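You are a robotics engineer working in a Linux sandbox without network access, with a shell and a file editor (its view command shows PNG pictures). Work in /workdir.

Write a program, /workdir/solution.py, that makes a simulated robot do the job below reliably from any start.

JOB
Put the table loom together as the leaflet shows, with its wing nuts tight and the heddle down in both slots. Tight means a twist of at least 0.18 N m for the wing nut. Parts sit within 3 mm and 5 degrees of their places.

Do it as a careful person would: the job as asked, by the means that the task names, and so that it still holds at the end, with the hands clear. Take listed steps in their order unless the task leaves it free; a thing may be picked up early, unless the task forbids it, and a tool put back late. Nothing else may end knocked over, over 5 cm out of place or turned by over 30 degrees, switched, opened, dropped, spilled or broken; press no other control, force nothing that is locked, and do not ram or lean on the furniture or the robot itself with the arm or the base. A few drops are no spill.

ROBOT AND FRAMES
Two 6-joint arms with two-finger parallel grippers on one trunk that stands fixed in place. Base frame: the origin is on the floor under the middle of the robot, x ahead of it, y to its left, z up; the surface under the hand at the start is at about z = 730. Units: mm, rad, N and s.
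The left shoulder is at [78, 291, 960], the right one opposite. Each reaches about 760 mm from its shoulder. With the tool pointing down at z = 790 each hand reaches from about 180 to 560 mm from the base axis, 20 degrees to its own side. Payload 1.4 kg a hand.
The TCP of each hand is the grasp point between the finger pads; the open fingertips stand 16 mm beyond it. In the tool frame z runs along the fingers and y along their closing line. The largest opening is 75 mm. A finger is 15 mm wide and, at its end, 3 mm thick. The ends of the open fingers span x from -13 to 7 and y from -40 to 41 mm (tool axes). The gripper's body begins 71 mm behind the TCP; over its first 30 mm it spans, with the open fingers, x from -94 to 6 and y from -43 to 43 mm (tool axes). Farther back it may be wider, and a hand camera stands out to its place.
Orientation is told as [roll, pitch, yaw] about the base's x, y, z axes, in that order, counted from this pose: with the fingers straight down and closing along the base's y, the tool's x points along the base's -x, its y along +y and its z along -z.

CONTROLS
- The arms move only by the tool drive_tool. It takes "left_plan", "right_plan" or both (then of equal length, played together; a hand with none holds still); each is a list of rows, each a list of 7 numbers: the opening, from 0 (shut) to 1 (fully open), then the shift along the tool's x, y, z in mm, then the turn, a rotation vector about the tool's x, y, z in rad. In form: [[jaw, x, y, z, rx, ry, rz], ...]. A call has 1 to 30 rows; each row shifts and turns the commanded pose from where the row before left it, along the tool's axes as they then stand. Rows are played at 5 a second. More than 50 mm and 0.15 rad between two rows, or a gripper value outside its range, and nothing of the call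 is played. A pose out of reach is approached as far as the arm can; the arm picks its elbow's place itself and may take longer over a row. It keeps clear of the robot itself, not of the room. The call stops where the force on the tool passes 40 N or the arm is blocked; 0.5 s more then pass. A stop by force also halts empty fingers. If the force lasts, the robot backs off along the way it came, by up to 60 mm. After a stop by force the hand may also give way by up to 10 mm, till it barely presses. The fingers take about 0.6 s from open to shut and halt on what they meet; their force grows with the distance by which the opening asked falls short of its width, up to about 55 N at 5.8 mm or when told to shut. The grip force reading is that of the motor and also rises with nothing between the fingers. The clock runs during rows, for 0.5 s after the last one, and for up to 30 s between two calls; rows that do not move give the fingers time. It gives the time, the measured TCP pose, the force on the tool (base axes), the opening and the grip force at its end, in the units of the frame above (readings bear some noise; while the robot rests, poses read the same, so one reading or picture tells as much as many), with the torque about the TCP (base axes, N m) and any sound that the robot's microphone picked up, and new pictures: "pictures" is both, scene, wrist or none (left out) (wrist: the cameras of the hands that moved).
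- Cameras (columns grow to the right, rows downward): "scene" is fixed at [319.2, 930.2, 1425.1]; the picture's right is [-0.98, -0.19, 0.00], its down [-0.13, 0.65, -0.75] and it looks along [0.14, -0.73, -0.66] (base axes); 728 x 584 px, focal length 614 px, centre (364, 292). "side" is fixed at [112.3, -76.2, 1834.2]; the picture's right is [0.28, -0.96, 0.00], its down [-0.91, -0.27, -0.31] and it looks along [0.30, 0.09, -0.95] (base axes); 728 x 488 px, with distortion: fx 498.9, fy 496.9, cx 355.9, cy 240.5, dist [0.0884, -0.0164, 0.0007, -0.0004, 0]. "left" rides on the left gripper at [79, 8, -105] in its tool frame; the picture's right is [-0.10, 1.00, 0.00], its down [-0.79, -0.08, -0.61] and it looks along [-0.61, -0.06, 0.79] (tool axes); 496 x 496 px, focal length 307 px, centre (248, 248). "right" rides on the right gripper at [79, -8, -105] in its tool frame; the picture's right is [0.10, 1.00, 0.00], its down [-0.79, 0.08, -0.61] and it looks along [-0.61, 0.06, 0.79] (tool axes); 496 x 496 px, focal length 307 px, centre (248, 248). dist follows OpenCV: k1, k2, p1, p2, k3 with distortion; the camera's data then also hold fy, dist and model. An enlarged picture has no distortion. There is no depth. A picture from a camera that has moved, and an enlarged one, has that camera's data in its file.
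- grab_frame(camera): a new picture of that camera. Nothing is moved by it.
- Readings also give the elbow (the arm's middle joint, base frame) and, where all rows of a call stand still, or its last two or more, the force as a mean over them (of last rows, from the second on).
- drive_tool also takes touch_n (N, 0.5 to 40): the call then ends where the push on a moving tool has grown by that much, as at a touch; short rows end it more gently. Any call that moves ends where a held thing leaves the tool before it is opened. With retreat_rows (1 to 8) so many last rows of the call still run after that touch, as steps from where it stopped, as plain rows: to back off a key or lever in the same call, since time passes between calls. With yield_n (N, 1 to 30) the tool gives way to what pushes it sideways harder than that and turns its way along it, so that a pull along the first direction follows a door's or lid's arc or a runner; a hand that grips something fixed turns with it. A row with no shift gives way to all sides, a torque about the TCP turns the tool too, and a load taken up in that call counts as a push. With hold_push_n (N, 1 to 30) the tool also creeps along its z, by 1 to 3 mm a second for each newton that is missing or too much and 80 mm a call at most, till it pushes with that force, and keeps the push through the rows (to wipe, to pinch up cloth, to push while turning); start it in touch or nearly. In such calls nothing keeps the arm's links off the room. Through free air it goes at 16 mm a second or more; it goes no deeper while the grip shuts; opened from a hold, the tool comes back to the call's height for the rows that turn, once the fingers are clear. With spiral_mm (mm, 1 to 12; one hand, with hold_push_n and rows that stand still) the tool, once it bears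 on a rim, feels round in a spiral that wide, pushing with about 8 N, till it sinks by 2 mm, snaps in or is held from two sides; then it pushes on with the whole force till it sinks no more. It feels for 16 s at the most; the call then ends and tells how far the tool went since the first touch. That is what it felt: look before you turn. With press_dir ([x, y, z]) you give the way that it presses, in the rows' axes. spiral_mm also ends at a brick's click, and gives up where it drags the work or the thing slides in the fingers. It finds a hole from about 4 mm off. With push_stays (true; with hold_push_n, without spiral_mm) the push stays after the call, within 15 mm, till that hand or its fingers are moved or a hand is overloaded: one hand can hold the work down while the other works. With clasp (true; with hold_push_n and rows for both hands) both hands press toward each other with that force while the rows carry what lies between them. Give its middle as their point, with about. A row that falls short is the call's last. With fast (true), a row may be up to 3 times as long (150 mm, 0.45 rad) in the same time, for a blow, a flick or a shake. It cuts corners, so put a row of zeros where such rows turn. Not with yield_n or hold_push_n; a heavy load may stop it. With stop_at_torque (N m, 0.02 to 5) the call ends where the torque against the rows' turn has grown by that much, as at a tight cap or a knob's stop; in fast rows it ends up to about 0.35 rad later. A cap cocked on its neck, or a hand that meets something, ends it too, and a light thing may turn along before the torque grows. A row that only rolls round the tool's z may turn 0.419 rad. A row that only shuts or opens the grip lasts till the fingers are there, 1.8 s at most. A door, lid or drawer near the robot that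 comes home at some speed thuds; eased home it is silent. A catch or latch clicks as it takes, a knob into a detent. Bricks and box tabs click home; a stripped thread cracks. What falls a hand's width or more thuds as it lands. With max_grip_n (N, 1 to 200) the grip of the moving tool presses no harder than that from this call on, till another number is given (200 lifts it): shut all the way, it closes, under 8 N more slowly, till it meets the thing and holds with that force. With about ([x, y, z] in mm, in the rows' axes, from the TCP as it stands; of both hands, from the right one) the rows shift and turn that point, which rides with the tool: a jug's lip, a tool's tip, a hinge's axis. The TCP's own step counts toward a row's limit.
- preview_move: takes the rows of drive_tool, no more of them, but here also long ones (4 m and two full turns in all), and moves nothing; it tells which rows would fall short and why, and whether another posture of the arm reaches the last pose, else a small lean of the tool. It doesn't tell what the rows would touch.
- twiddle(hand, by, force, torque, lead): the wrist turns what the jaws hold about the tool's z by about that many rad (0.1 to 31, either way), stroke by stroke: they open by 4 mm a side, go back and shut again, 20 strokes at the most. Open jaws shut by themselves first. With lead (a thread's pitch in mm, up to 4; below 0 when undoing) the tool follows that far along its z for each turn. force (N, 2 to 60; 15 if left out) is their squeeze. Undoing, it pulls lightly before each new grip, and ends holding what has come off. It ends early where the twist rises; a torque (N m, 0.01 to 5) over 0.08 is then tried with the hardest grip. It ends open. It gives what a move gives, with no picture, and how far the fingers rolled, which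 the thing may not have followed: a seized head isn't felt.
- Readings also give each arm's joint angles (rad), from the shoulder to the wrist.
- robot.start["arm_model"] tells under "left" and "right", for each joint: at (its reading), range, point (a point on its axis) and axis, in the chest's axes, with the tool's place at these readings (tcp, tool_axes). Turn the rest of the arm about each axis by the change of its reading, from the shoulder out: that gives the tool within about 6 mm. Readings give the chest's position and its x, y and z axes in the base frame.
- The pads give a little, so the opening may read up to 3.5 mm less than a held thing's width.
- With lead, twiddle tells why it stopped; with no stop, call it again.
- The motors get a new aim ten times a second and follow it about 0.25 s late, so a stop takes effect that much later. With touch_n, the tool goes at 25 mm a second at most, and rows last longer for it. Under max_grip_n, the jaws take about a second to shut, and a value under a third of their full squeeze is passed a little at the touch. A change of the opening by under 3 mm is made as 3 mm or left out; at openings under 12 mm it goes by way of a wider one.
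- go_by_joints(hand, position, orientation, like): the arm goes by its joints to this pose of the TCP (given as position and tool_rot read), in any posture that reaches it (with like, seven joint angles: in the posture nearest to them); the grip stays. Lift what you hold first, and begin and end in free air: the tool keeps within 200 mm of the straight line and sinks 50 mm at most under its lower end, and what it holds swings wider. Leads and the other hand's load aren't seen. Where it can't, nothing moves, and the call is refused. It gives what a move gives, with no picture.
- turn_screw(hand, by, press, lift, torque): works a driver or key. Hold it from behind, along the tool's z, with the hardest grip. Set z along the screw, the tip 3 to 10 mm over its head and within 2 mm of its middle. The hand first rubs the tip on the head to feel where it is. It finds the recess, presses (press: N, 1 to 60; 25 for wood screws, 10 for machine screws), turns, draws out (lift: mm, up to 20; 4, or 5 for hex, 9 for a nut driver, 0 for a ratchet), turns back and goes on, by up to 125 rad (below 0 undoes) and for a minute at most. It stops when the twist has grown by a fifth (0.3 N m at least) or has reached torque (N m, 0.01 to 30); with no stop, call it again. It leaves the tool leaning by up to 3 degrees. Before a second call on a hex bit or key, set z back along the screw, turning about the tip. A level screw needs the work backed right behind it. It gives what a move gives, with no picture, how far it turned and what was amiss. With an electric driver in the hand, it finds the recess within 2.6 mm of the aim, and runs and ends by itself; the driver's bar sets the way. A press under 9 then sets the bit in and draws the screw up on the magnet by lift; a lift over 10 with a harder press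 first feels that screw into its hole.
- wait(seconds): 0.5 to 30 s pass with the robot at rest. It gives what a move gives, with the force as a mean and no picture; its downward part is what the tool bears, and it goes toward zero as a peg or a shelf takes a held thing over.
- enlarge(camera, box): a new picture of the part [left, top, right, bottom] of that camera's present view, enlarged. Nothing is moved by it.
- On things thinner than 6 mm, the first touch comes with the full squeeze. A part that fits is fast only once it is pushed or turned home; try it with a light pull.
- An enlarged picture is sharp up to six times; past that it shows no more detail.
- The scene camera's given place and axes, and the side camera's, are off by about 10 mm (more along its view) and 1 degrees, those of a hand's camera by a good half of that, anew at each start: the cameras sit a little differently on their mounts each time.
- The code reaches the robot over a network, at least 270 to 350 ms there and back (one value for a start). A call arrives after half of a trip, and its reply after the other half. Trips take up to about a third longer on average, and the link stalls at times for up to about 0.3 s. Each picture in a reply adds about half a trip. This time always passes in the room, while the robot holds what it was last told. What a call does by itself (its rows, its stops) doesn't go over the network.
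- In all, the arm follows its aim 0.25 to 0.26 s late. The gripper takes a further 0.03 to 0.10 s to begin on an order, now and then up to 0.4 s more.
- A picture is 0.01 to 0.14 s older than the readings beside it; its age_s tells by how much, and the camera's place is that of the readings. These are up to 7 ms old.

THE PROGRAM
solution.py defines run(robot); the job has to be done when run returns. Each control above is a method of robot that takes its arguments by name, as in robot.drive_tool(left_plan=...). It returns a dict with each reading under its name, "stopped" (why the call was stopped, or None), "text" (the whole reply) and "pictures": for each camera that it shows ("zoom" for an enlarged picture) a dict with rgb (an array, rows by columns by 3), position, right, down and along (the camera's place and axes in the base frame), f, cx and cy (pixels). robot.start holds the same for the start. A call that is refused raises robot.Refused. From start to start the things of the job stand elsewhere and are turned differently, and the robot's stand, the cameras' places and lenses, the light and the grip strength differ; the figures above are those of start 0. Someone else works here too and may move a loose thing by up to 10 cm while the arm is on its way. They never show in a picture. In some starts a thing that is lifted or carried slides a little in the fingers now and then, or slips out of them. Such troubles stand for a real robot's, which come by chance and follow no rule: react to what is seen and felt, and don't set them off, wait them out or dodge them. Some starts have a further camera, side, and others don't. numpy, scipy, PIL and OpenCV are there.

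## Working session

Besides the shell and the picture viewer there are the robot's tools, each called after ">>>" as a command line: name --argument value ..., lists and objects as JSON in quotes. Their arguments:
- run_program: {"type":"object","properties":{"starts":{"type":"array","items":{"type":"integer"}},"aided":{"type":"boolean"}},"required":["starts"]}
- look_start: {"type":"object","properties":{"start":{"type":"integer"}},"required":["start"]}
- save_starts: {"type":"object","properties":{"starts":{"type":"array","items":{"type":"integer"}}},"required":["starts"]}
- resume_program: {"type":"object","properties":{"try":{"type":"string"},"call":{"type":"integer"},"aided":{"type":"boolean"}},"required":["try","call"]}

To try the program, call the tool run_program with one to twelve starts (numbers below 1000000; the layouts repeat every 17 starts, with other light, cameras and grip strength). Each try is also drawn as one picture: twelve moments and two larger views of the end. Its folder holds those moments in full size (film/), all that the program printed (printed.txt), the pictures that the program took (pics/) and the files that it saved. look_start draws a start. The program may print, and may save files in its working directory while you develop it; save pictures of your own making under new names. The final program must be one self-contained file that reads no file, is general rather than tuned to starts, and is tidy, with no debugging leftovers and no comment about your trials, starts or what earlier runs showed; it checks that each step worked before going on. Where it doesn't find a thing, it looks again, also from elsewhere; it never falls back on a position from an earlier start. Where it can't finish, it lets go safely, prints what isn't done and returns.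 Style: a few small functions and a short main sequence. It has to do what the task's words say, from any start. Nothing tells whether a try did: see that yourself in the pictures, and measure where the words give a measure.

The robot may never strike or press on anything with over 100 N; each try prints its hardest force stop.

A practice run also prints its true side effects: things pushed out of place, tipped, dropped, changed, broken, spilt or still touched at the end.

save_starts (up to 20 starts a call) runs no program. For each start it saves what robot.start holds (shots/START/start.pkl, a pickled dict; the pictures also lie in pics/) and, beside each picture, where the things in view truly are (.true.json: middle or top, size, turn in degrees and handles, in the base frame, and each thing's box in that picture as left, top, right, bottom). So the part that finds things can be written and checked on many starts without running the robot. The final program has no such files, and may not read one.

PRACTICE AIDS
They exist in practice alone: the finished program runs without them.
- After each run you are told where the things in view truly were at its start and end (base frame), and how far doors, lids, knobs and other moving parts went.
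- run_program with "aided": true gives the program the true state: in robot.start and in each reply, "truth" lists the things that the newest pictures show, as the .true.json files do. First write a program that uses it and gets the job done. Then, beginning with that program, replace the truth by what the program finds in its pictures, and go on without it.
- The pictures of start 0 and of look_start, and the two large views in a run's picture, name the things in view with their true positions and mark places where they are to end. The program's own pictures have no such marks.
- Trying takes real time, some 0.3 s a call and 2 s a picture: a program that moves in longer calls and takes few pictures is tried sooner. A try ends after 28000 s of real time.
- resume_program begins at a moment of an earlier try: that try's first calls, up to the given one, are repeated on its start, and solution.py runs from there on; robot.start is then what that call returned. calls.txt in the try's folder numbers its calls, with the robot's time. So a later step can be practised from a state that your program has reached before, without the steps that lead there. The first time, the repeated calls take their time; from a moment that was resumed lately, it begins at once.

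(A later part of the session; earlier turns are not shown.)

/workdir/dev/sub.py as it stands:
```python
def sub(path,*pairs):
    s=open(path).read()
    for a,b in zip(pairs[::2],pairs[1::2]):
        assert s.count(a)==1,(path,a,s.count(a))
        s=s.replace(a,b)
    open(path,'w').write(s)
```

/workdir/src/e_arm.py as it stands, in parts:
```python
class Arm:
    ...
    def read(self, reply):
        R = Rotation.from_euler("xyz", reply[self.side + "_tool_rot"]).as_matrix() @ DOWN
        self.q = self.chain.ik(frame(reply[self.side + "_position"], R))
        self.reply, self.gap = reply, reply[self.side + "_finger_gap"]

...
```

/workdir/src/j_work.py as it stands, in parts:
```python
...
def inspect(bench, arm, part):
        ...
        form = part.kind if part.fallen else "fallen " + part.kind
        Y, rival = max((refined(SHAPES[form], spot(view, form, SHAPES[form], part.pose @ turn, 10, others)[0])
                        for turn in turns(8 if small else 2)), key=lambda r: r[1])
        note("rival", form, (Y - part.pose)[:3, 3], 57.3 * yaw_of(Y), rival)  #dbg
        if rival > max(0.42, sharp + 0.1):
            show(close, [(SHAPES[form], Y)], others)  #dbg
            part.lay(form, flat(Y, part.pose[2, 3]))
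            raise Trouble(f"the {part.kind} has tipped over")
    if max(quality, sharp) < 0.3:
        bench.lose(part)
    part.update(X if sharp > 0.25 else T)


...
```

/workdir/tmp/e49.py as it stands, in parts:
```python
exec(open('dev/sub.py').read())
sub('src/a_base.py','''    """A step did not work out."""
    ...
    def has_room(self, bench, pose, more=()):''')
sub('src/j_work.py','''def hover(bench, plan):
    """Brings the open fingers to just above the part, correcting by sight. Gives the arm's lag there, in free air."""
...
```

>>> run_program --starts '[1802,1816,1785,1808]' --aided true

```text
start 1802: the program ran to its end; ended at 367 s after 120 calls; force stops 0; side effects: none; picture: runs/049_start1802/film.png
truly, at the start (base frame, mm): loom bed middle [427.0, 194.0, 770.0], turned -96.0 degrees; frame riser middle [474.0, 21.0, 737.0], turned 82.0 degrees; frame riser middle [318.0, -149.0, 737.0], turned 143.0 degrees; frame riser middle [478.0, -78.0, 737.0], turned -104.0 degrees; frame riser middle [400.0, -36.0, 737.0], turned -21.0 degrees; side rail middle [574.0, 489.0, 746.0], turned -81.0 degrees; side rail middle [568.0, 578.0, 746.0], turned -103.0 degrees; warp beam middle [563.0, 369.0, 741.0], turned -1.0 degrees; warp beam middle [482.0, 424.0, 741.0], turned 4.0 degrees; heddle block middle [411.0, 13.0, 751.0], turned 89.0 degrees; heddle block middle [531.0, -130.0, 751.0], turned -89.0 degrees; rigid heddle middle [634.0, 206.0, 772.0], turned -67.0 degrees; wound shuttle middle [383.0, -288.0, 739.0], turned -173.0 degrees; wing nut middle [619.0, 37.0, 739.0], turned 157.0 degrees; wing nut middle [755.0, -104.0, 739.0], turned 136.0 degrees; wing nut middle [385.0, -177.0, 739.0], turned -39.0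 degrees
truly, at the end (base frame, mm): loom bed middle [427.0, 194.0, 770.0], turned -96.0 degrees; frame riser middle [474.0, 21.0, 737.0], turned 82.0 degrees; frame riser middle [318.0, -149.0, 737.0], turned 143.0 degrees; frame riser middle [478.0, -78.0, 737.0], turned -104.0 degrees; frame riser middle [400.0, -36.0, 737.0], turned -21.0 degrees; side rail middle [574.0, 489.0, 746.0], turned -81.0 degrees; side rail middle [568.0, 578.0, 746.0], turned -103.0 degrees; warp beam middle [563.0, 369.0, 741.0], turned -1.0 degrees; warp beam middle [482.0, 424.0, 741.0], turned 4.0 degrees; heddle block middle [411.0, 13.0, 751.0], turned 89.0 degrees; heddle block middle [531.0, -130.0, 751.0], turned -89.0 degrees; rigid heddle middle [634.0, 206.0, 772.0], turned -67.0 degrees; wound shuttle middle [383.0, -288.0, 739.0], turned -173.0 degrees; wing nut middle [619.0, 37.0, 739.0], turned 157.0 degrees; wing nut middle [755.0, -104.0, 739.0], turned 136.0 degrees; wing nut middle [385.0, -177.0, 739.0], turned -39.0 degrees

start 1816: the program ran to its end; ended at 230 s after 75 calls; force stops 0; side effects: none; picture: runs/049_start1816/film.png
truly, at the start (base frame, mm): loom bed middle [470.0, 25.0, 770.0], turned -90.0 degrees; frame riser middle [561.0, -145.0, 737.0], turned -157.0 degrees; frame riser middle [420.0, -362.0, 737.0], turned 169.0 degrees; frame riser middle [324.0, -314.0, 737.0], turned -89.0 degrees; frame riser middle [459.0, -159.0, 737.0], turned 127.0 degrees; side rail middle [500.0, 328.0, 746.0], turned -93.0 degrees; side rail middle [484.0, 385.0, 746.0], turned -92.0 degrees; warp beam middle [502.0, 453.0, 741.0], turned 179.0 degrees; warp beam middle [553.0, 246.0, 741.0], turned -6.0 degrees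; heddle block middle [394.0, -441.0, 751.0], turned -163.0 degrees; heddle block middle [449.0, -248.0, 751.0], turned -132.0 degrees; rigid heddle middle [653.0, 46.0, 772.0], turned -83.0 degrees; wound shuttle middle [591.0, -227.0, 739.0], turned -163.0 degrees; wing nut middle [321.0, 43.0, 739.0], turned -155.0 degrees; wing nut middle [717.0, -155.0, 739.0], turned -51.0 degrees; wing nut middle [365.0, -248.0, 739.0], turned -93.0 degrees
truly, at the end (base frame, mm): loom bed middle [470.0, 25.0, 770.0], turned -90.0 degrees; frame riser middle [561.0, -145.0, 737.0], turned -157.0 degrees; frame riser middle [420.0, -362.0, 737.0], turned 169.0 degrees; frame riser middle [324.0, -314.0, 737.0], turned -89.0 degrees; frame riser middle [459.0, -159.0, 737.0], turned 127.0 degrees; side rail middle [500.0, 328.0, 746.0], turned -93.0 degrees; side rail middle [484.0, 385.0, 746.0], turned -92.0 degrees; warp beam middle [502.0, 453.0, 741.0], turned 179.0 degrees; warp beam middle [553.0, 246.0, 741.0], turned -6.0 degrees; heddle block middle [394.0, -441.0, 751.0], turned -163.0 degrees; heddle block middle [449.0, -248.0, 751.0], turned -132.0 degrees; rigid heddle middle [653.0, 46.0, 772.0], turned -83.0 degrees; wound shuttle middle [591.0, -227.0, 739.0], turned -163.0 degrees; wing nut middle [321.0, 43.0, 739.0], turned -155.0 degrees; wing nut middle [717.0, -155.0, 739.0], turned -51.0 degrees; wing nut middle [365.0, -248.0, 739.0], turned -93.0 degrees

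start 1785: the program ran to its end; ended at 278 s after 94 calls; force stops 0; side effects: none; picture: runs/049_start1785/film.png
truly, at the start (base frame, mm): loom bed middle [427.0, 194.0, 770.0], turned -96.0 degrees; frame riser middle [474.0, 21.0, 737.0], turned 82.0 degrees; frame riser middle [318.0, -149.0, 737.0], turned 143.0 degrees; frame riser middle [478.0, -78.0, 737.0], turned -104.0 degrees; frame riser middle [400.0, -36.0, 737.0], turned -21.0 degrees; side rail middle [574.0, 489.0, 746.0], turned -81.0 degrees; side rail middle [569.0, 577.0, 746.0], turned -104.0 degrees; warp beam middle [563.0, 369.0, 741.0], turned -1.0 degrees; warp beam middle [482.0, 424.0, 741.0], turned 4.0 degrees; heddle block middle [411.0, 13.0, 751.0], turned 89.0 degrees; heddle block middle [531.0, -130.0, 751.0], turned -89.0 degrees; rigid heddle middle [634.0, 206.0, 772.0], turned -67.0 degrees; wound shuttle middle [383.0, -288.0, 739.0], turned -173.0 degrees; wing nut middle [619.0, 37.0, 739.0], turned 157.0 degrees; wing nut middle [755.0, -104.0, 739.0], turned 136.0 degrees; wing nut middle [385.0, -177.0, 739.0], turned -39.0 degrees
truly, at the end (base frame, mm): loom bed middle [427.0, 194.0, 770.0], turned -96.0 degrees; frame riser middle [474.0, 21.0, 737.0], turned 82.0 degrees; frame riser middle [318.0, -149.0, 737.0], turned 143.0 degrees; frame riser middle [478.0, -78.0, 737.0], turned -104.0 degrees; frame riser middle [400.0, -36.0, 737.0], turned -21.0 degrees; side rail middle [574.0, 489.0, 746.0], turned -81.0 degrees; side rail middle [569.0, 577.0, 746.0], turned -104.0 degrees; warp beam middle [563.0, 369.0, 741.0], turned -1.0 degrees; warp beam middle [482.0, 424.0, 741.0], turned 4.0 degrees; heddle block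 middle [411.0, 13.0, 751.0], turned 89.0 degrees; heddle block middle [531.0, -130.0, 751.0], turned -89.0 degrees; rigid heddle middle [634.0, 206.0, 772.0], turned -67.0 degrees; wound shuttle middle [383.0, -288.0, 739.0], turned -173.0 degrees; wing nut middle [619.0, 37.0, 739.0], turned 157.0 degrees; wing nut middle [755.0, -104.0, 739.0], turned 136.0 degrees; wing nut middle [385.0, -177.0, 739.0], turned -39.0 degrees

start 1808: the program ran to its end; ended at 195 s after 69 calls; force stops 0; side effects: none; picture: runs/049_start1808/film.png
truly, at the start (base frame, mm): loom bed middle [476.0, 27.0, 770.0], turned -89.0 degrees; frame riser middle [376.0, -371.0, 737.0], turned -86.0 degrees; frame riser middle [642.0, -385.0, 737.0], turned -25.0 degrees; frame riser middle [327.0, -237.0, 737.0], turned -37.0 degrees; frame riser middle [644.0, -197.0, 737.0], turned 145.0 degrees; side rail middle [458.0, 298.0, 746.0], turned 91.0 degrees; side rail middle [442.0, 403.0, 746.0], turned -115.0 degrees; warp beam middle [417.0, 210.0, 741.0], turned -3.0 degrees; warp beam middle [646.0, 341.0, 741.0], turned -85.0 degrees; heddle block middle [366.0, -303.0, 751.0], turned 93.0 degrees; heddle block middle [377.0, -184.0, 751.0], turned -168.0 degrees; rigid heddle middle [672.0, 26.0, 772.0], turned -110.0 degrees; wound shuttle middle [494.0, -203.0, 739.0], turned 171.0 degrees; wing nut middle [610.0, -282.0, 739.0], turned 32.0 degrees; wing nut middle [652.0, -124.0, 739.0], turned 58.0 degrees; wing nut middle [315.0, -126.0, 739.0], turned 132.0 degrees
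truly, at the end (base frame, mm): loom bed middle [476.0, 27.0, 770.0], turned -89.0 degrees; frame riser middle [376.0, -371.0, 737.0], turned -86.0 degrees; frame riser middle [642.0, -385.0, 737.0], turned -25.0 degrees; frame riser middle [327.0, -237.0, 737.0], turned -37.0 degrees; frame riser middle [644.0, -197.0, 737.0], turned 145.0 degrees; side rail middle [458.0, 298.0, 746.0], turned 91.0 degrees; side rail middle [442.0, 403.0, 746.0], turned -115.0 degrees; warp beam middle [417.0, 210.0, 741.0], turned -3.0 degrees; warp beam middle [646.0, 341.0, 741.0], turned -85.0 degrees; heddle block middle [366.0, -303.0, 751.0], turned 93.0 degrees; heddle block middle [377.0, -184.0, 751.0], turned -168.0 degrees; rigid heddle middle [672.0, 26.0, 772.0], turned -110.0 degrees; wound shuttle middle [494.0, -203.0, 739.0], turned 171.0 degrees; wing nut middle [610.0, -282.0, 739.0], turned 32.0 degrees; wing nut middle [652.0, -124.0, 739.0], turned 58.0 degrees; wing nut middle [315.0, -126.0, 739.0], turned 132.0 degrees
```

```bash
cd /workdir; for s in 1802 1816 1785 1808; do echo == $s; grep -v -E "^  show|^bed|^END|found (rail|beam|heddle|shuttle).* 0.38$" runs/049_start$s/notes.txt | cut -c1-140; done
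```

```text
== 1802
found riser [400. -34. 730.] 0.54 0.38
found riser [474.  23. 730.] 0.53 0.38
found riser [477. -76. 730.] 0.44 0.38
found block [411.  15. 730.] 0.43 0.38
found riser [ 318. -147.  730.] 0.39 0.38
found block [ 532. -131.  730.] 0.36 0.2
inspect block [-2.41  2.03 -6.68] [-2.91  1.74 -5.49] 1.69 0.6 0.53
rival fallen block [-4.68  6.17 -1.25] 92.01 0.19
found nut [622.  38. 730.] 0.34 0.2
inspect nut [ 4.06 -2.49 -3.64] [ 2.98 -1.99 -3.03] 10.45 0.54 0.57
found nut [ 690. -202.  730.] 0.27 0.2
inspect nut [  4.32   1.99 -14.51] [  3.07   1.77 -13.62] 7.31 0.52 0.58
found nut [ 268. -494.  730.] 0.26 0.2
inspect nut [ -0.1   -1.67 -10.38] [  0.12  -1.92 -10.96] 1.47 0.25 0.06
rival fallen nut [-10.46   6.52  -1.4 ] 115.63 0.07
found nut [273. 624. 730.] 0.26 0.2
inspect nut [ 1.07  5.48 -1.03] [ 1.16  5.86 -1.63] -3.25 0.29 0.1
rival fallen nut [13.87 11.34  2.67] 1.59 0.08
found nut [273. 527. 730.] 0.25 0.2
inspect nut [  4.79   7.46 -10.12] [  4.76   7.81 -10.61] -2.07 0.3 0.07
rival fallen nut [ 0.99 -9.6  -1.88] 19.79 0.13
found nut [ 268. -532.  730.] 0.25 0.2
inspect nut [ -1.22  -2.39 -10.42] [ -0.93  -2.65 -11.5 ] 0.28 0.27 0.07
rival fallen nut [ 1.13  0.07 -1.31] -179.65 0.08
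found nut [ 267. -463.  730.] 0.25 0.2
inspect nut [  1.79  -2.68 -10.12] [  2.2   -2.48 -10.69] -0.94 0.24 0.08
rival fallen nut [ 2.21  2.7  -1.02] -176.03 0.07
found nut [273. 567. 730.] 0.24 0.2
inspect nut [ 1.05 19.7  -0.8 ] [ 0.72 19.9  -0.84] -0.76 0.2 0.06
rival fallen nut [-13.48  -2.23  -1.28] -178.52 0.07
found nut [271. 180. 730.] 0.24 0.2
inspect nut [  5.81   3.85 -10.66] [  6.16   3.79 -11.45] -1.11 0.18 0.06
rival fallen nut [ 1.07 -1.04 -0.31] -0.14 0.08
found nut [ 386. -177.  730.] 0.24 0.2
inspect nut [-0.34  1.04 -6.77] [-1.43  0.5  -5.65] 7.04 0.48 0.63
AFTER 99 [('block', array([411.,  15., 730.])), ('block', array([ 529., -129.,  730.])), ('nut', array([625.,  36., 730.])), ('nut', array([
CONFIRM [625.  36. 730.]
inspect nut [ 1.51 -0.95 -4.1 ] [-0.05 -0.17 -2.77] -0.05 0.56 0.58
CONFIRM [ 693. -200.  730.]
inspect nut [  1.61   0.19 -14.75] [  0.25  -0.09 -13.7 ] 0.0 0.55 0.55
CONFIRM [277. 535. 730.]
inspect nut [ -0.91   2.27 -10.19] [ -0.86   2.89 -11.07] -0.73 0.3 0.08
rival fallen nut [ 0.8  -8.35 -2.21] 20.43 0.1
CONFIRM [ 385. -176.  730.]
inspect nut [ 0.68  0.74 -6.4 ] [ 0.05  0.24 -5.41] 0.0 0.51 0.62
== 1816
found riser [ 553. -143.  730.] 0.58 0.38
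found riser [ 450. -158.  730.] 0.56 0.38
found riser [ 408. -361.  730.] 0.54 0.38
found block [ 382. -441.  730.] 0.5 0.38
found riser [ 313. -313.  730.] 0.48 0.38
found block [ 439. -247.  730.] 0.47 0.38
found nut [ 355. -246.  730.] 0.44 0.38
found nut [ 710. -155.  730.] 0.39 0.38
found nut [313.  46. 730.] 0.39 0.38
found nut [ 577. -310.  730.] 0.4 0.2
inspect nut [ 7.42  0.82 -5.76] [ 6.36  0.79 -4.49] -3.9 0.6 0.61
AFTER 57 [('block', array([ 382., -441.,  730.])), ('block', array([ 439., -247.,  730.])), ('nut', array([ 355., -246.,  730.])), ('nut', a
CONFIRM [ 355. -246.  730.]
inspect nut [ 3.37  0.19 -6.  ] [ 2.15  0.1  -3.76] -0.6 0.57 0.6
CONFIRM [ 710. -155.  730.]
inspect nut [ 4.11  3.63 -4.92] [ 3.76  3.28 -5.17] -5.71 0.53 0.54
rival fallen nut [ 4.22  5.21 -0.71] 24.51 0.17
CONFIRM [313.  46. 730.]
inspect nut [ 1.56 -3.23 -4.48] [ 1.19 -2.79 -3.37] -0.43 0.5 0.52
rival fallen nut [12.26 -2.49 -1.54] -82.77 0.12
CONFIRM [ 583. -309.  730.]
inspect nut [-2.   -0.45 -7.29] [-2.93 -0.51 -6.23] -0.01 0.6 0.58
== 1785
found riser [403. -35. 730.] 0.58 0.38
found riser [478.  23. 730.] 0.54 0.38
found block [413.  14. 730.] 0.5 0.38
found riser [ 321. -148.  730.] 0.43 0.38
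found riser [480. -77. 730.] 0.42 0.38
found block [ 535. -132.  730.] 0.38 0.2
inspect block [-3.07  1.68 -5.72] [-3.58  1.49 -4.74] 1.59 0.69 0.61
found nut [625.  37. 730.] 0.37 0.2
inspect nut [ 2.16 -2.41 -3.06] [ 1.6  -2.15 -2.53] -10.09 0.62 0.6
found nut [ 694. -204.  730.] 0.34 0.2
inspect nut [-2.22  0.96 -9.05] [  0.37   1.23 -12.43] -2.78 0.57 0.56
found nut [ 388. -177.  730.] 0.28 0.2
inspect nut [-0.52 -0.16 -6.33] [-1.44 -0.66 -4.08] 0.32 0.6 0.62
found nut [ 759. -106.  730.] 0.26 0.2
inspect nut [ 0.32 -2.02 -9.05] [ 0.53 -2.22 -9.9 ] -6.96 0.54 0.59
AFTER 75 [('block', array([413.,  14., 730.])), ('block', array([ 532., -130.,  730.])), ('nut', array([626.,  35., 730.])), ('nut', array([
CONFIRM [626.  35. 730.]
inspect nut [ 1.5  -0.25 -3.66] [ 0.39  0.31 -2.61] 0.15 0.66 0.6
CONFIRM [ 695. -203.  730.]
inspect nut [-2.35 -0.03 -8.42] [  0.41   0.31 -12.16] -0.02 0.55 0.55
CONFIRM [ 387. -178.  730.]
inspect nut [ 1.13  0.87 -6.21] [ 0.2   0.36 -4.16] -0.03 0.59 0.63
CONFIRM [ 759. -108.  730.]
inspect nut [-0.43  0.14 -8.94] [-0.04  0.04 -9.88] -0.0 0.53 0.59
== 1808
found riser [ 642. -389.  730.] 0.67 0.38
found riser [ 645. -202.  730.] 0.66 0.38
found riser [ 375. -375.  730.] 0.59 0.38
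found block [ 367. -307.  730.] 0.57 0.38
found nut [ 655. -128.  730.] 0.55 0.38
found riser [ 327. -239.  730.] 0.54 0.38
found nut [ 612. -286.  730.] 0.54 0.38
found block [ 378. -186.  730.] 0.54 0.38
found nut [ 526. -431.  730.] 0.5 0.38
found nut [ 316. -127.  730.] 0.43 0.38
AFTER 53 [('block', array([ 367., -307.,  730.])), ('nut', array([ 655., -128.,  730.])), ('nut', array([ 612., -286.,  730.])), ('block', a
CONFIRM [ 655. -128.  730.]
inspect nut [ 1.37  1.51 -4.99] [ 2.56  2.01 -6.32] 0.64 0.68 0.62
CONFIRM [ 612. -286.  730.]
inspect nut [ 0.93 -1.89 -4.56] [ 1.74 -1.76 -5.99] -1.29 0.67 0.64
CONFIRM [ 526. -431.  730.]
inspect nut [ 0.75 -2.19 -3.61] [ 0.92 -2.1  -4.11] -1.45 0.71 0.56
CONFIRM [ 316. -127.  730.]
inspect nut [ 1.4   0.59 -3.72] [ 0.95  0.25 -2.2 ] -0.08 0.71 0.68
```

```bash
cd /workdir; grep -h -n -E "^inspect" runs/04[68]_start*/notes.txt -H | awk '{q=$(NF-1); s=$NF; if (s<0.25 && q>=0.25) print}' | cut -c1-150
```

```text
runs/046_start1785/notes.txt:27:inspect shuttle [-1.78  3.53 -1.86] -0.69 0.7 0
runs/046_start1785/notes.txt:29:inspect shuttle [ 1.08 -0.88 -1.71] -0.33 0.62 0
runs/046_start1785/notes.txt:146:inspect rail [0.38 1.27 2.25] 0.33 0.83 0
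runs/046_start1785/notes.txt:148:inspect rail [-0.13  0.31 -4.51] 0.01 0.82 0
runs/046_start1785/notes.txt:151:inspect rail [29.08 24.18 -6.29] 0.21 0.36 0
runs/046_start1785/notes.txt:154:inspect rail [ 4.35  0.62 -0.2 ] -0.12 0.53 0
runs/046_start1785/notes.txt:157:inspect rail [12.7  -0.51 -6.16] -0.29 0.51 0
runs/046_start1785/notes.txt:180:inspect rail [-1.68 -0.54  2.42] -0.06 0.85 0
runs/046_start1785/notes.txt:182:inspect rail [ 1.75 -0.26 -0.73] 0.01 0.79 0
runs/046_start1785/notes.txt:185:inspect rail [-0.21 -0.25 -0.29] -0.0 0.76 0
runs/046_start1785/notes.txt:203:inspect rail [-0.94  2.22  2.35] 0.3 0.84 0
runs/046_start1785/notes.txt:205:inspect rail [-0.22  0.13 -0.62] -0.04 0.75 0
runs/046_start1785/notes.txt:223:inspect beam [ 0.56  1.61 -0.37] 0.34 0.89 0
runs/046_start1785/notes.txt:225:inspect beam [ 0.47 -0.47 -0.93] -0.01 0.82 0
runs/046_start1785/notes.txt:247:inspect beam [0.49 2.59 0.06] -0.2 0.89 0
runs/046_start1785/notes.txt:249:inspect beam [ 0.74 -2.63 -1.06] -0.25 0.84 0
runs/046_start1785/notes.txt:267:inspect nut [ 3.21 22.47 -1.48] 0.06 0.27 0.18
runs/046_start1785/notes.txt:365:inspect nut [  1.87 -37.65  -2.97] 0.31 0.25 0.12
runs/046_start1785/notes.txt:390:inspect nut [ 3.45 -9.33  0.4 ] -3.6 0.31 0.16
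runs/046_start1785/notes.txt:880:inspect heddle [-1.67  0.69  4.46] -0.04 0.79 0
runs/046_start1785/notes.txt:882:inspect heddle [-0.07  0.55 -1.1 ] 0.05 0.78 0
runs/046_start1785/notes.txt:885:inspect heddle [ 0.51  2.5  -0.12] 0.23 0.77 0
runs/046_start1787/notes.txt:33:inspect shuttle [-0.73  0.3  -5.49] 0.12 0.76 0
runs/046_start1787/notes.txt:35:inspect shuttle [-0.01 -1.25 -0.08] -0.18 0.64 0
runs/046_start1787/notes.txt:42:inspect shuttle [-0.89 -1.42  0.02] -0.08 0.71 0
runs/046_start1787/notes.txt:46:inspect shuttle [-0.75 -4.89  3.52] 0.08 0.64 0
runs/046_start1787/notes.txt:48:inspect shuttle [-1.59  0.05 -4.14] -0.1 0.57 0
runs/046_start1787/notes.txt:51:inspect shuttle [-0.4  -0.3  -0.28] -0.03 0.61 0
runs/046_start1787/notes.txt:184:inspect rail [-2.51  0.42  0.52] 0.03 0.78 0
runs/046_start1787/notes.txt:186:inspect rail [-0.67 -0.32 -0.95] 0.16 0.76 0
runs/046_start1787/notes.txt:208:inspect rail [-2.68  1.08 -0.42] 0.34 0.75 0
runs/046_start1787/notes.txt:210:inspect rail [ 0.75 -1.59 -1.29] -0.22 0.78 0
runs/046_start1787/notes.txt:234:inspect beam [ 0.64 -0.46 -2.15] 0.32 0.85 0
runs/046_start1787/notes.txt:236:inspect beam [-0.5  -0.28 -1.1 ] 0.0 0.76 0
runs/046_start1787/notes.txt:254:inspect beam [-0.53  0.64 -2.15] 0.3 0.87 0
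runs/046_start1787/notes.txt:256:inspect beam [-0.63 -0.51 -0.92] 0.0 0.79 0
runs/046_start1787/notes.txt:865:inspect heddle [1.48 2.34 5.75] 0.58 0.67 0
runs/046_start1787/notes.txt:867:inspect heddle [-0.92 -2.26 -1.29] -0.21 0.62 0
runs/046_start1787/notes.txt:870:inspect heddle [-0.12 -0.18  0.08] 0.01 0.63 0
runs/046_start1788/notes.txt:23:inspect shuttle [-1.97  2.47 -7.05] 0.09 0.72 0
runs/046_start1788/notes.txt:25:inspect shuttle [-0.21  1.38 -0.96] 0.05 0.7 0
runs/046_start1788/notes.txt:152:inspect rail [ 0.2  -0.82 -0.15] 0.02 0.77 0
runs/046_start1788/notes.txt:154:inspect rail [-0.69  1.38  0.58] 0.28 0.75 0
runs/046_start1788/notes.txt:172:inspect rail [-1.14  1.15  0.45] 0.52 0.78 0
runs/046_start1788/notes.txt:174:inspect rail [ 1.6  -2.05  1.01] -0.18 0.74 0
runs/046_start1788/notes.txt:192:inspect beam [ 0.93  0.51 -1.1 ] 0.34 0.9 0
runs/046_start1788/notes.txt:194:inspect beam [-0.05 -2.09 -0.06] -0.23 0.81 0
runs/046_start1788/notes.txt:230:inspect beam [ 0.21  0.55 -0.8 ] 0.24 0.92 0
runs/046_start1788/notes.txt:232:inspect beam [ 0.62 -0.79 -0.61] -0.08 0.84 0
runs/046_start1788/notes.txt:695:inspect heddle [-1.52 -0.55  4.  ] -0.2 0.82 0
runs/046_start1788/notes.txt:697:inspect heddle [-0.02  0.45 -0.83] 0.08 0.76 0
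runs/046_start1789/notes.txt:23:inspect shuttle [-1.12  4.85 -7.63] 0.24 0.71 0
runs/046_start1789/notes.txt:25:inspect shuttle [ 0.3  -0.38 -1.41] -0.13 0.64 0
runs/046_start1789/notes.txt:153:inspect rail [-0.34 -1.1  -0.48] 0.19 0.73 0
runs/046_start1789/notes.txt:155:inspect rail [-0.01 -0.46  0.23] 0.04 0.73 0
runs/046_start1789/notes.txt:175:inspect rail [-3.07  0.93  2.52] 0.39 0.78 0
runs/046_start1789/notes.txt:177:inspect rail [ 1.47  0.11 -1.99] 0.06 0.78 0
runs/046_start1789/notes.txt:180:inspect rail [ 0.99 -2.34  0.15] -0.31 0.75 0
runs/046_start1789/notes.txt:202:inspect beam [ 0.6   0.43 -1.95] 0.36 0.86 0
runs/046_start1789/notes.txt:204:inspect beam [ 0.8  -2.54 -0.13] -0.22 0.79 0
runs/046_start1789/notes.txt:223:inspect beam [-0.67  0.8  -1.2 ] 0.26 0.86 0
runs/046_start1789/notes.txt:225:inspect beam [ 0.37 -2.65 -0.67] -0.27 0.81 0
runs/046_start1789/notes.txt:717:inspect heddle [-0.04 -1.81  1.06] 0.31 0.65 0
runs/046_start1789/notes.txt:719:inspect heddle [-0.13  2.15 -0.5 ] 0.33 0.58 0
runs/046_start1790/notes.txt:25:inspect shuttle [3.43 2.02 0.32] 0.23 0.61 0
runs/046_start1790/notes.txt:27:inspect shuttle [-0.55 -2.29 -1.48] -0.22 0.55 0
runs/046_start1790/notes.txt:30:inspect shuttle [ 0.36 -0.38 -0.49] -0.07 0.53 0
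runs/046_start1790/notes.txt:37:inspect shuttle [ 0.78  0.37 -0.41] 0.1 0.69 0
runs/046_start1790/notes.txt:41:inspect shuttle [-0.83 -1.02 -0.21] -0.26 0.7 0
runs/046_start1790/notes.txt:43:inspect shuttle [ 0.18 -0.86  0.4 ] -0.02 0.59 0
runs/046_start1790/notes.txt:217:inspect rail [-0.93  1.9   0.92] 0.17 0.8 0
runs/046_start1790/notes.txt:219:inspect rail [ 0.82 -1.75  0.62] -0.13 0.8 0
runs/046_start1790/notes.txt:237:inspect rail [-0.19  2.08  1.19] 0.35 0.89 0
runs/046_start1790/notes.txt:239:inspect rail [ 1.23 -0.72 -1.2 ] -0.02 0.78 0
runs/046_start1790/notes.txt:257:inspect beam [ 0.79 -0.27 -0.73] 0.37 0.92 0
runs/046_start1790/notes.txt:259:inspect beam [ 0.44 -0.11 -0.55] 0.05 0.85 0
runs/046_start1790/notes.txt:303:inspect beam [ 1.87  1.41 -1.5 ] -0.07 0.82 0
runs/046_start1790/notes.txt:305:inspect beam [-0.25 -0.62 -0.56] -0.08 0.83 0
runs/046_start1790/notes.txt:312:inspect beam [-1.1  -1.08  1.87] 0.06 0.84 0
runs/046_start1790/notes.txt:316:inspect beam [ 0.09  7.73 -2.2 ] 0.4 0.88 0
runs/046_start1790/notes.txt:318:inspect beam [ 1.74 -3.38  0.36] -0.26 0.81 0
runs/046_start1790/notes.txt:770:inspect heddle [-0.29 -0.59  1.11] 0.12 0.67 0
runs/046_start1790/notes.txt:772:inspect heddle [ 1.07  0.84 -2.4 ] 0.23 0.73 0
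runs/046_start1790/notes.txt:775:inspect heddle [ 0.07 -0.4   0.05] -0.0 0.73 0
runs/046_start1791/notes.txt:40:inspect shuttle [ 1.07  0.7  -2.94] 0.02 0.7 0
runs/046_start1791/notes.txt:42:inspect shuttle [-0.42 -0.37  0.57] -0.01 0.69 0
runs/046_start1791/notes.txt:106:inspect riser [-11.27  -3.16 -15.59] 5.25 0.72 0.03
runs/046_start1791/notes.txt:197:inspect rail [-0.25  2.   -0.46] 0.31 0.77 0
runs/046_start1791/notes.txt:199:inspect rail [ 0.12 -1.7   0.2 ] -0.2 0.75 0
runs/046_start1791/notes.txt:217:inspect rail [-1.6   1.8   0.05] 0.38 0.87 0
runs/046_start1791/notes.txt:219:inspect rail [ 2.08 -2.18 -1.08] -0.35 0.81 0
runs/046_start1791/notes.txt:237:inspect beam [ 0.45  0.99 -0.93] 0.24 0.9 0
runs/046_start1791/notes.txt:239:inspect beam [-0.55 -2.08 -0.34] -0.27 0.82 0
runs/046_start1791/notes.txt:261:inspect beam [ 4.46  1.23 -1.92] 0.37 0.84 0
runs/046_start1791/notes.txt:263:inspect beam [ 8.92 -1.62 -2.63] -0.06 0.85 0
runs/046_start1791/notes.txt:266:inspect beam [ 4.16 -0.17 -0.92] -0.08 0.84 0
runs/046_start1791/notes.txt:269:inspect beam [-9.83  1.76 -1.73] -2.13 0.83 0
runs/046_start1791/notes.txt:276:inspect beam [ 2.59 -2.5  -5.27] -0.06 0.9 0
runs/046_start1791/notes.txt:280:inspect beam [-1.41  0.48  1.07] -0.34 0.77 0
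runs/046_start1791/notes.txt:282:inspect beam [-0.87  1.59 -0.16] 0.1 0.72 0
runs/046_start1791/notes.txt:742:inspect heddle [-0.07  1.39  2.43] 0.01 0.68 0
runs/046_start1791/notes.txt:744:inspect heddle [-1.13 -0.87 -2.37] 0.03 0.69 0
runs/046_start1791/notes.txt:747:inspect heddle [ 0.14  0.28 -1.12] -0.03 0.71 0
runs/046_start1794/notes.txt:43:inspect shuttle [ 1.66  2.58 -3.7 ] -0.05 0.65 0
runs/046_start1794/notes.txt:45:inspect shuttle [-0.14 -3.03 -3.7 ] 0.15 0.55 0
runs/046_start1794/notes.txt:48:inspect shuttle [ 0.95 -3.19 -3.45] -0.2 0.56 0
runs/046_start1794/notes.txt:51:inspect shuttle [-0.1  -0.03 -3.4 ] -0.04 0.56 0
runs/046_start1794/notes.txt:54:inspect shuttle [-0.41 -0.   -3.04] -0.06 0.56 0
runs/046_start1794/notes.txt:82:inspect shuttle [-0.13 -1.19 -4.  ] -0.43 0.63 0
runs/046_start1794/notes.txt:84:inspect shuttle [-1.41  0.09 -2.42] 0.04 0.59 0
runs/046_start1794/notes.txt:87:inspect shuttle [-0.99  2.76 -1.67] 0.26 0.59 0
runs/046_start1794/notes.txt:112:inspect shuttle [ 1.69 -2.15 -3.23] -0.62 0.6 0
runs/046_start1794/notes.txt:114:inspect shuttle [ 0.09  0.07 -1.25] -1.01 0.47 0
runs/046_start1794/notes.txt:117:inspect shuttle [-1.15  2.75 -0.93] 0.19 0.48 0
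runs/046_start1794/notes.txt:142:inspect shuttle [ 4.11 -4.37 -7.28] -0.56 0.57 0
runs/046_start1794/notes.txt:144:inspect shuttle [ 2.38 -2.57 -3.12] 0.72 0.5 0
runs/046_start1794/notes.txt:147:inspect shuttle [ 2.96  3.07 -3.61] 0.9 0.52 0
runs/046_start1794/notes.txt:150:inspect shuttle [-0.01  0.37 -2.58] 0.18 0.52 0
runs/046_start1794/notes.txt:153:inspect shuttle [ 0.14  2.81 -2.03] 0.17 0.52 0
runs/046_start1794/notes.txt:176:inspect shuttle [-0.13 -2.81 -4.82] -0.63 0.58 0
runs/046_start1794/notes.txt:178:inspect shuttle [ 0.61 -0.16 -0.91] -0.1 0.52 0
runs/046_start1794/notes.txt:186:inspect shuttle [-2.72  2.47 -1.92] -4.91 0.51 0
runs/046_start1794/notes.txt:189:inspect shuttle [ 0.39 -6.13  0.72] 0.59 0.64 0
runs/046_start1794/notes.txt:191:inspect shuttle [ 0.85  5.16 -0.22] 0.41 0.49 0
runs/046_start1794/notes.txt:194:inspect shuttle [ 0.37  0.68 -0.58] 0.04 0.5 0
runs/046_start1795/notes.txt:21:inspect shuttle [-2.77  3.   -4.74] 0.36 0.66 0
runs/046_start1795/notes.txt:23:inspect shuttle [ 0.43 -1.87 -1.01] -0.34 0.56 0
runs/046_start1795/notes.txt:30:inspect shuttle [ 0.72 -2.39 -2.46] -0.25 0.75 0
runs/046_start1795/notes.txt:34:inspect shuttle [ 0.66  0.67 -3.39] -0.11 0.76 0
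runs/046_start1795/notes.txt:36:inspect shuttle [-0.39  2.56 -0.61] 0.26 0.72 0
runs/046_start1795/notes.txt:154:inspect rail [ 0.65 -0.36  0.27] 0.36 0.73 0
runs/046_start1795/notes.txt:156:inspect rail [-0.1   0.16  0.19] 0.13 0.7 0
runs/046_start1795/notes.txt:178:inspect rail [-0.02  1.46 -0.4 ] 0.32 0.76 0
runs/046_start1795/notes.txt:180:inspect rail [ 0.01 -0.21  1.  ] 0.08 0.7 0
runs/046_start1795/notes.txt:202:inspect beam [ 0.93  1.23 -1.37] 0.25 0.84 0
runs/046_start1795/notes.txt:204:inspect beam [ 0.52 -1.08 -0.04] -0.14 0.79 0
runs/046_start1795/notes.txt:240:inspect beam [ 0.56  1.27 -1.16] 0.38 0.88 0
runs/046_start1795/notes.txt:242:inspect beam [ 0.35 -0.16  0.14] -0.1 0.78 0
runs/046_start1795/notes.txt:734:inspect heddle [1.03 2.87 1.4 ] 0.04 0.62 0
runs/046_start1795/notes.txt:736:inspect heddle [-0.16 -0.07 -0.69] 0.06 0.62 0
runs/046_start1797/notes.txt:48:inspect shuttle [ 2.92  4.17 -7.18] 0.39 0.73 0
runs/046_start1797/notes.txt:50:inspect shuttle [ 1.83  3.66 -1.94] -0.33 0.58 0
runs/046_start1797/notes.txt:53:inspect shuttle [-1.71  0.42 -0.35] -0.08 0.58 0
runs/046_start1797/notes.txt:60:inspect shuttle [ 0.71 -0.59  0.92] 0.4 0.61 0
runs/046_start1797/notes.txt:64:inspect shuttle [ 1.51 -3.85 -1.31] 0.18 0.79 0
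runs/046_start1797/notes.txt:66:inspect shuttle [0.38 0.47 0.12] 0.3 0.71 0
runs/046_start1797/notes.txt:172:inspect rail [-0.09  0.83 -0.79] 0.27 0.84 0
runs/046_start1797/notes.txt:174:inspect rail [ 0.99 -2.33  1.1 ] -0.2 0.76 0
runs/046_start1797/notes.txt:192:inspect rail [-2.73  1.29  1.12] 0.37 0.8 0
runs/046_start1797/notes.txt:194:inspect rail [ 1.55 -0.29 -0.94] 0.05 0.79 0
runs/046_start1797/notes.txt:214:inspect beam [ 0.06  1.52 -1.84] 0.67 0.83 0
runs/046_start1797/notes.txt:216:inspect beam [-0.09 -0.19  0.33] 0.03 0.82 0
runs/046_start1797/notes.txt:234:inspect beam [-1.73  1.31 -0.62] 0.29 0.92 0
runs/046_start1797/notes.txt:236:inspect beam [ 0.08 -0.24 -0.08] -0.02 0.81 0
runs/046_start1797/notes.txt:722:inspect heddle [ 0.09 -2.44 -1.25] -0.05 0.73 0
runs/046_start1797/notes.txt:724:inspect heddle [ 0.   -0.72 -0.15] -0.04 0.67 0
runs/046_start1798/notes.txt:86:inspect shuttle [-2.68  2.43 -5.88] 0.09 0.63 0
runs/046_start1798/notes.txt:88:inspect shuttle [ 0.08 -2.05 -0.68] -0.03 0.57 0
runs/046_start1798/notes.txt:95:inspect shuttle [0.38 0.73 0.43] 0.02 0.76 0
runs/046_start1798/notes.txt:99:inspect shuttle [ 0.86 -0.62  0.18] -0.3 0.71 0
runs/046_start1798/notes.txt:101:inspect shuttle [-0.53  1.41 -0.24] 0.26 0.63 0
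runs/046_start1798/notes.txt:240:inspect rail [-2.09  1.   -1.84] -0.63 0.86 0
runs/046_start1798/notes.txt:242:inspect rail [-0.82  0.45  0.28] 0.06 0.77 0
runs/046_start1798/notes.txt:260:inspect rail [-4.48  2.97 -0.43] 0.44 0.84 0
runs/046_start1798/notes.txt:262:inspect rail [ 1.6  -0.94 -0.81] -0.07 0.77 0
runs/046_start1798/notes.txt:281:inspect beam [ 1.85 -1.98 -2.64] 0.13 0.87 0
runs/046_start1798/notes.txt:283:inspect beam [-0.24  0.62 -0.02] 0.14 0.83 0
runs/046_start1798/notes.txt:302:inspect beam [ 0.62 -1.66 -2.51] 0.37 0.9 0
runs/046_start1798/notes.txt:304:inspect beam [-0.14 -0.9  -0.42] -0.15 0.82 0
runs/046_start1798/notes.txt:842:inspect heddle [ 4.17 -1.54  0.59] -0.23 0.79 0
runs/046_start1798/notes.txt:844:inspect heddle [-2.85  0.79 -1.81] 0.12 0.73 0
runs/046_start1800/notes.txt:21:inspect shuttle [10.22  3.88 -4.14] 0.53 0.73 0
runs/046_start1800/notes.txt:45:inspect shuttle [ 1.81 -9.34 -0.98] -2.72 0.27 0
runs/046_start1800/notes.txt:78:inspect shuttle [ -6.05 -25.68  -2.05] -2.45 0.3 0
runs/046_start1801/notes.txt:26:inspect shuttle [ 4.61  2.27 -6.02] -0.45 0.67 0
runs/046_start1801/notes.txt:28:inspect shuttle [ 0.55  0.77 -1.56] -0.11 0.57 0
runs/046_start1801/notes.txt:149:inspect rail [ 1.97 -0.81 -1.21] 0.09 0.73 0
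runs/046_start1801/notes.txt:151:inspect rail [-0.46  1.35  0.79] 0.19 0.74 0
runs/046_start1801/notes.txt:171:inspect rail [-0.61  0.39 -0.83] 0.29 0.81 0
runs/046_start1801/notes.txt:173:inspect rail [ 0.91 -0.8   1.09] -0.04 0.72 0
runs/046_start1801/notes.txt:180:inspect rail [-0.37  1.64  2.34] -0.03 0.81 0
runs/046_start1801/notes.txt:184:inspect rail [ 2.63  3.52 -1.22] 0.32 0.83 0
runs/046_start1801/notes.txt:186:inspect rail [-0.3   1.01  0.04] -0.15 0.77 0
runs/046_start1801/notes.txt:205:inspect beam [ 0.97 -1.96 -2.26] 0.15 0.87 0
runs/046_start1801/notes.txt:207:inspect beam [ 0.57 -0.88  0.19] 0.05 0.81 0
runs/046_start1801/notes.txt:227:inspect beam [ 1.09 -0.55 -2.32] 0.51 0.86 0
runs/046_start1801/notes.txt:229:inspect beam [ 0.36 -1.45  0.13] -0.12 0.79 0
runs/046_start1801/notes.txt:675:inspect heddle [0.91 0.44 3.14] 0.02 0.64 0
runs/046_start1801/notes.txt:677:inspect heddle [ 0.19 -0.4  -2.06] 0.01 0.67 0
runs/046_start1801/notes.txt:680:inspect heddle [-0.97 -1.72  0.66] -0.2 0.67 0
runs/048_start1802/notes.txt:301:inspect nut [ 3.82 32.99 -0.3 ] [ 3.85 32.55 -0.15] 0.15 0.26 0.16
runs/048_start1802/notes.txt:423:inspect nut [  2.96 -33.97  -2.37] [  3.21 -35.2   -2.72] 1.71 0.26 0.1
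runs/048_start1802/notes.txt:439:inspect nut [  2.27 -22.33  -3.23] [  2.69 -24.34  -4.49] 0.82 0.28 0.12
runs/048_start1802/notes.txt:455:inspect nut [  5.55 -22.08  -2.53] [  5.98 -22.14  -4.05] 0.11 0.25 0.11
runs/048_start1802/notes.txt:479:inspect nut [-9.73 -1.16 -0.4 ] [-7.78  1.96 -0.9 ] 16.45 0.32 0.17
runs/048_start1802/notes.txt:497:inspect nut [  1.72 -27.94  -2.41] [  2.34 -29.34  -3.79] 1.05 0.27 0.1
runs/048_start1810/notes.txt:898:inspect nut [-24.11  -4.43   0.81] [-23.86  -5.95   0.52] -10.44 0.27 0.09
runs/048_start1816/notes.txt:801:inspect nut [ 9.44  0.27 -9.13] [ 7.47  0.41 -8.34] -2.57 0.59 0.08
runs/048_start1816/notes.txt:806:inspect nut [ -1.85   0.91 -10.78] [ -2.77   0.88 -10.46] 7.35 0.6 0.04
runs/048_start1816/notes.txt:815:inspect nut [  1.58  -1.23 -12.29] [  2.2   -1.62 -13.2 ] -0.61 0.57 0.06
```

```bash
cd /workdir; python - <<'EOF'
exec(open('dev/sub.py').read())
sub('src/j_work.py','    if max(quality, sharp) < 0.3:\n','    if quality + sharp < 0.56:\n')
EOF
./build.sh dev/save.py; python dev/lint.py | grep -v "unused local"; python dev/mock.py 1 | tail -2; rm -rf tmp/src_050; cp -r src tmp/src_050
```

```text
unused top {'GRASP', 'restore'}
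The loom is put together.
1 calls 575 rows 4787 25 s
```

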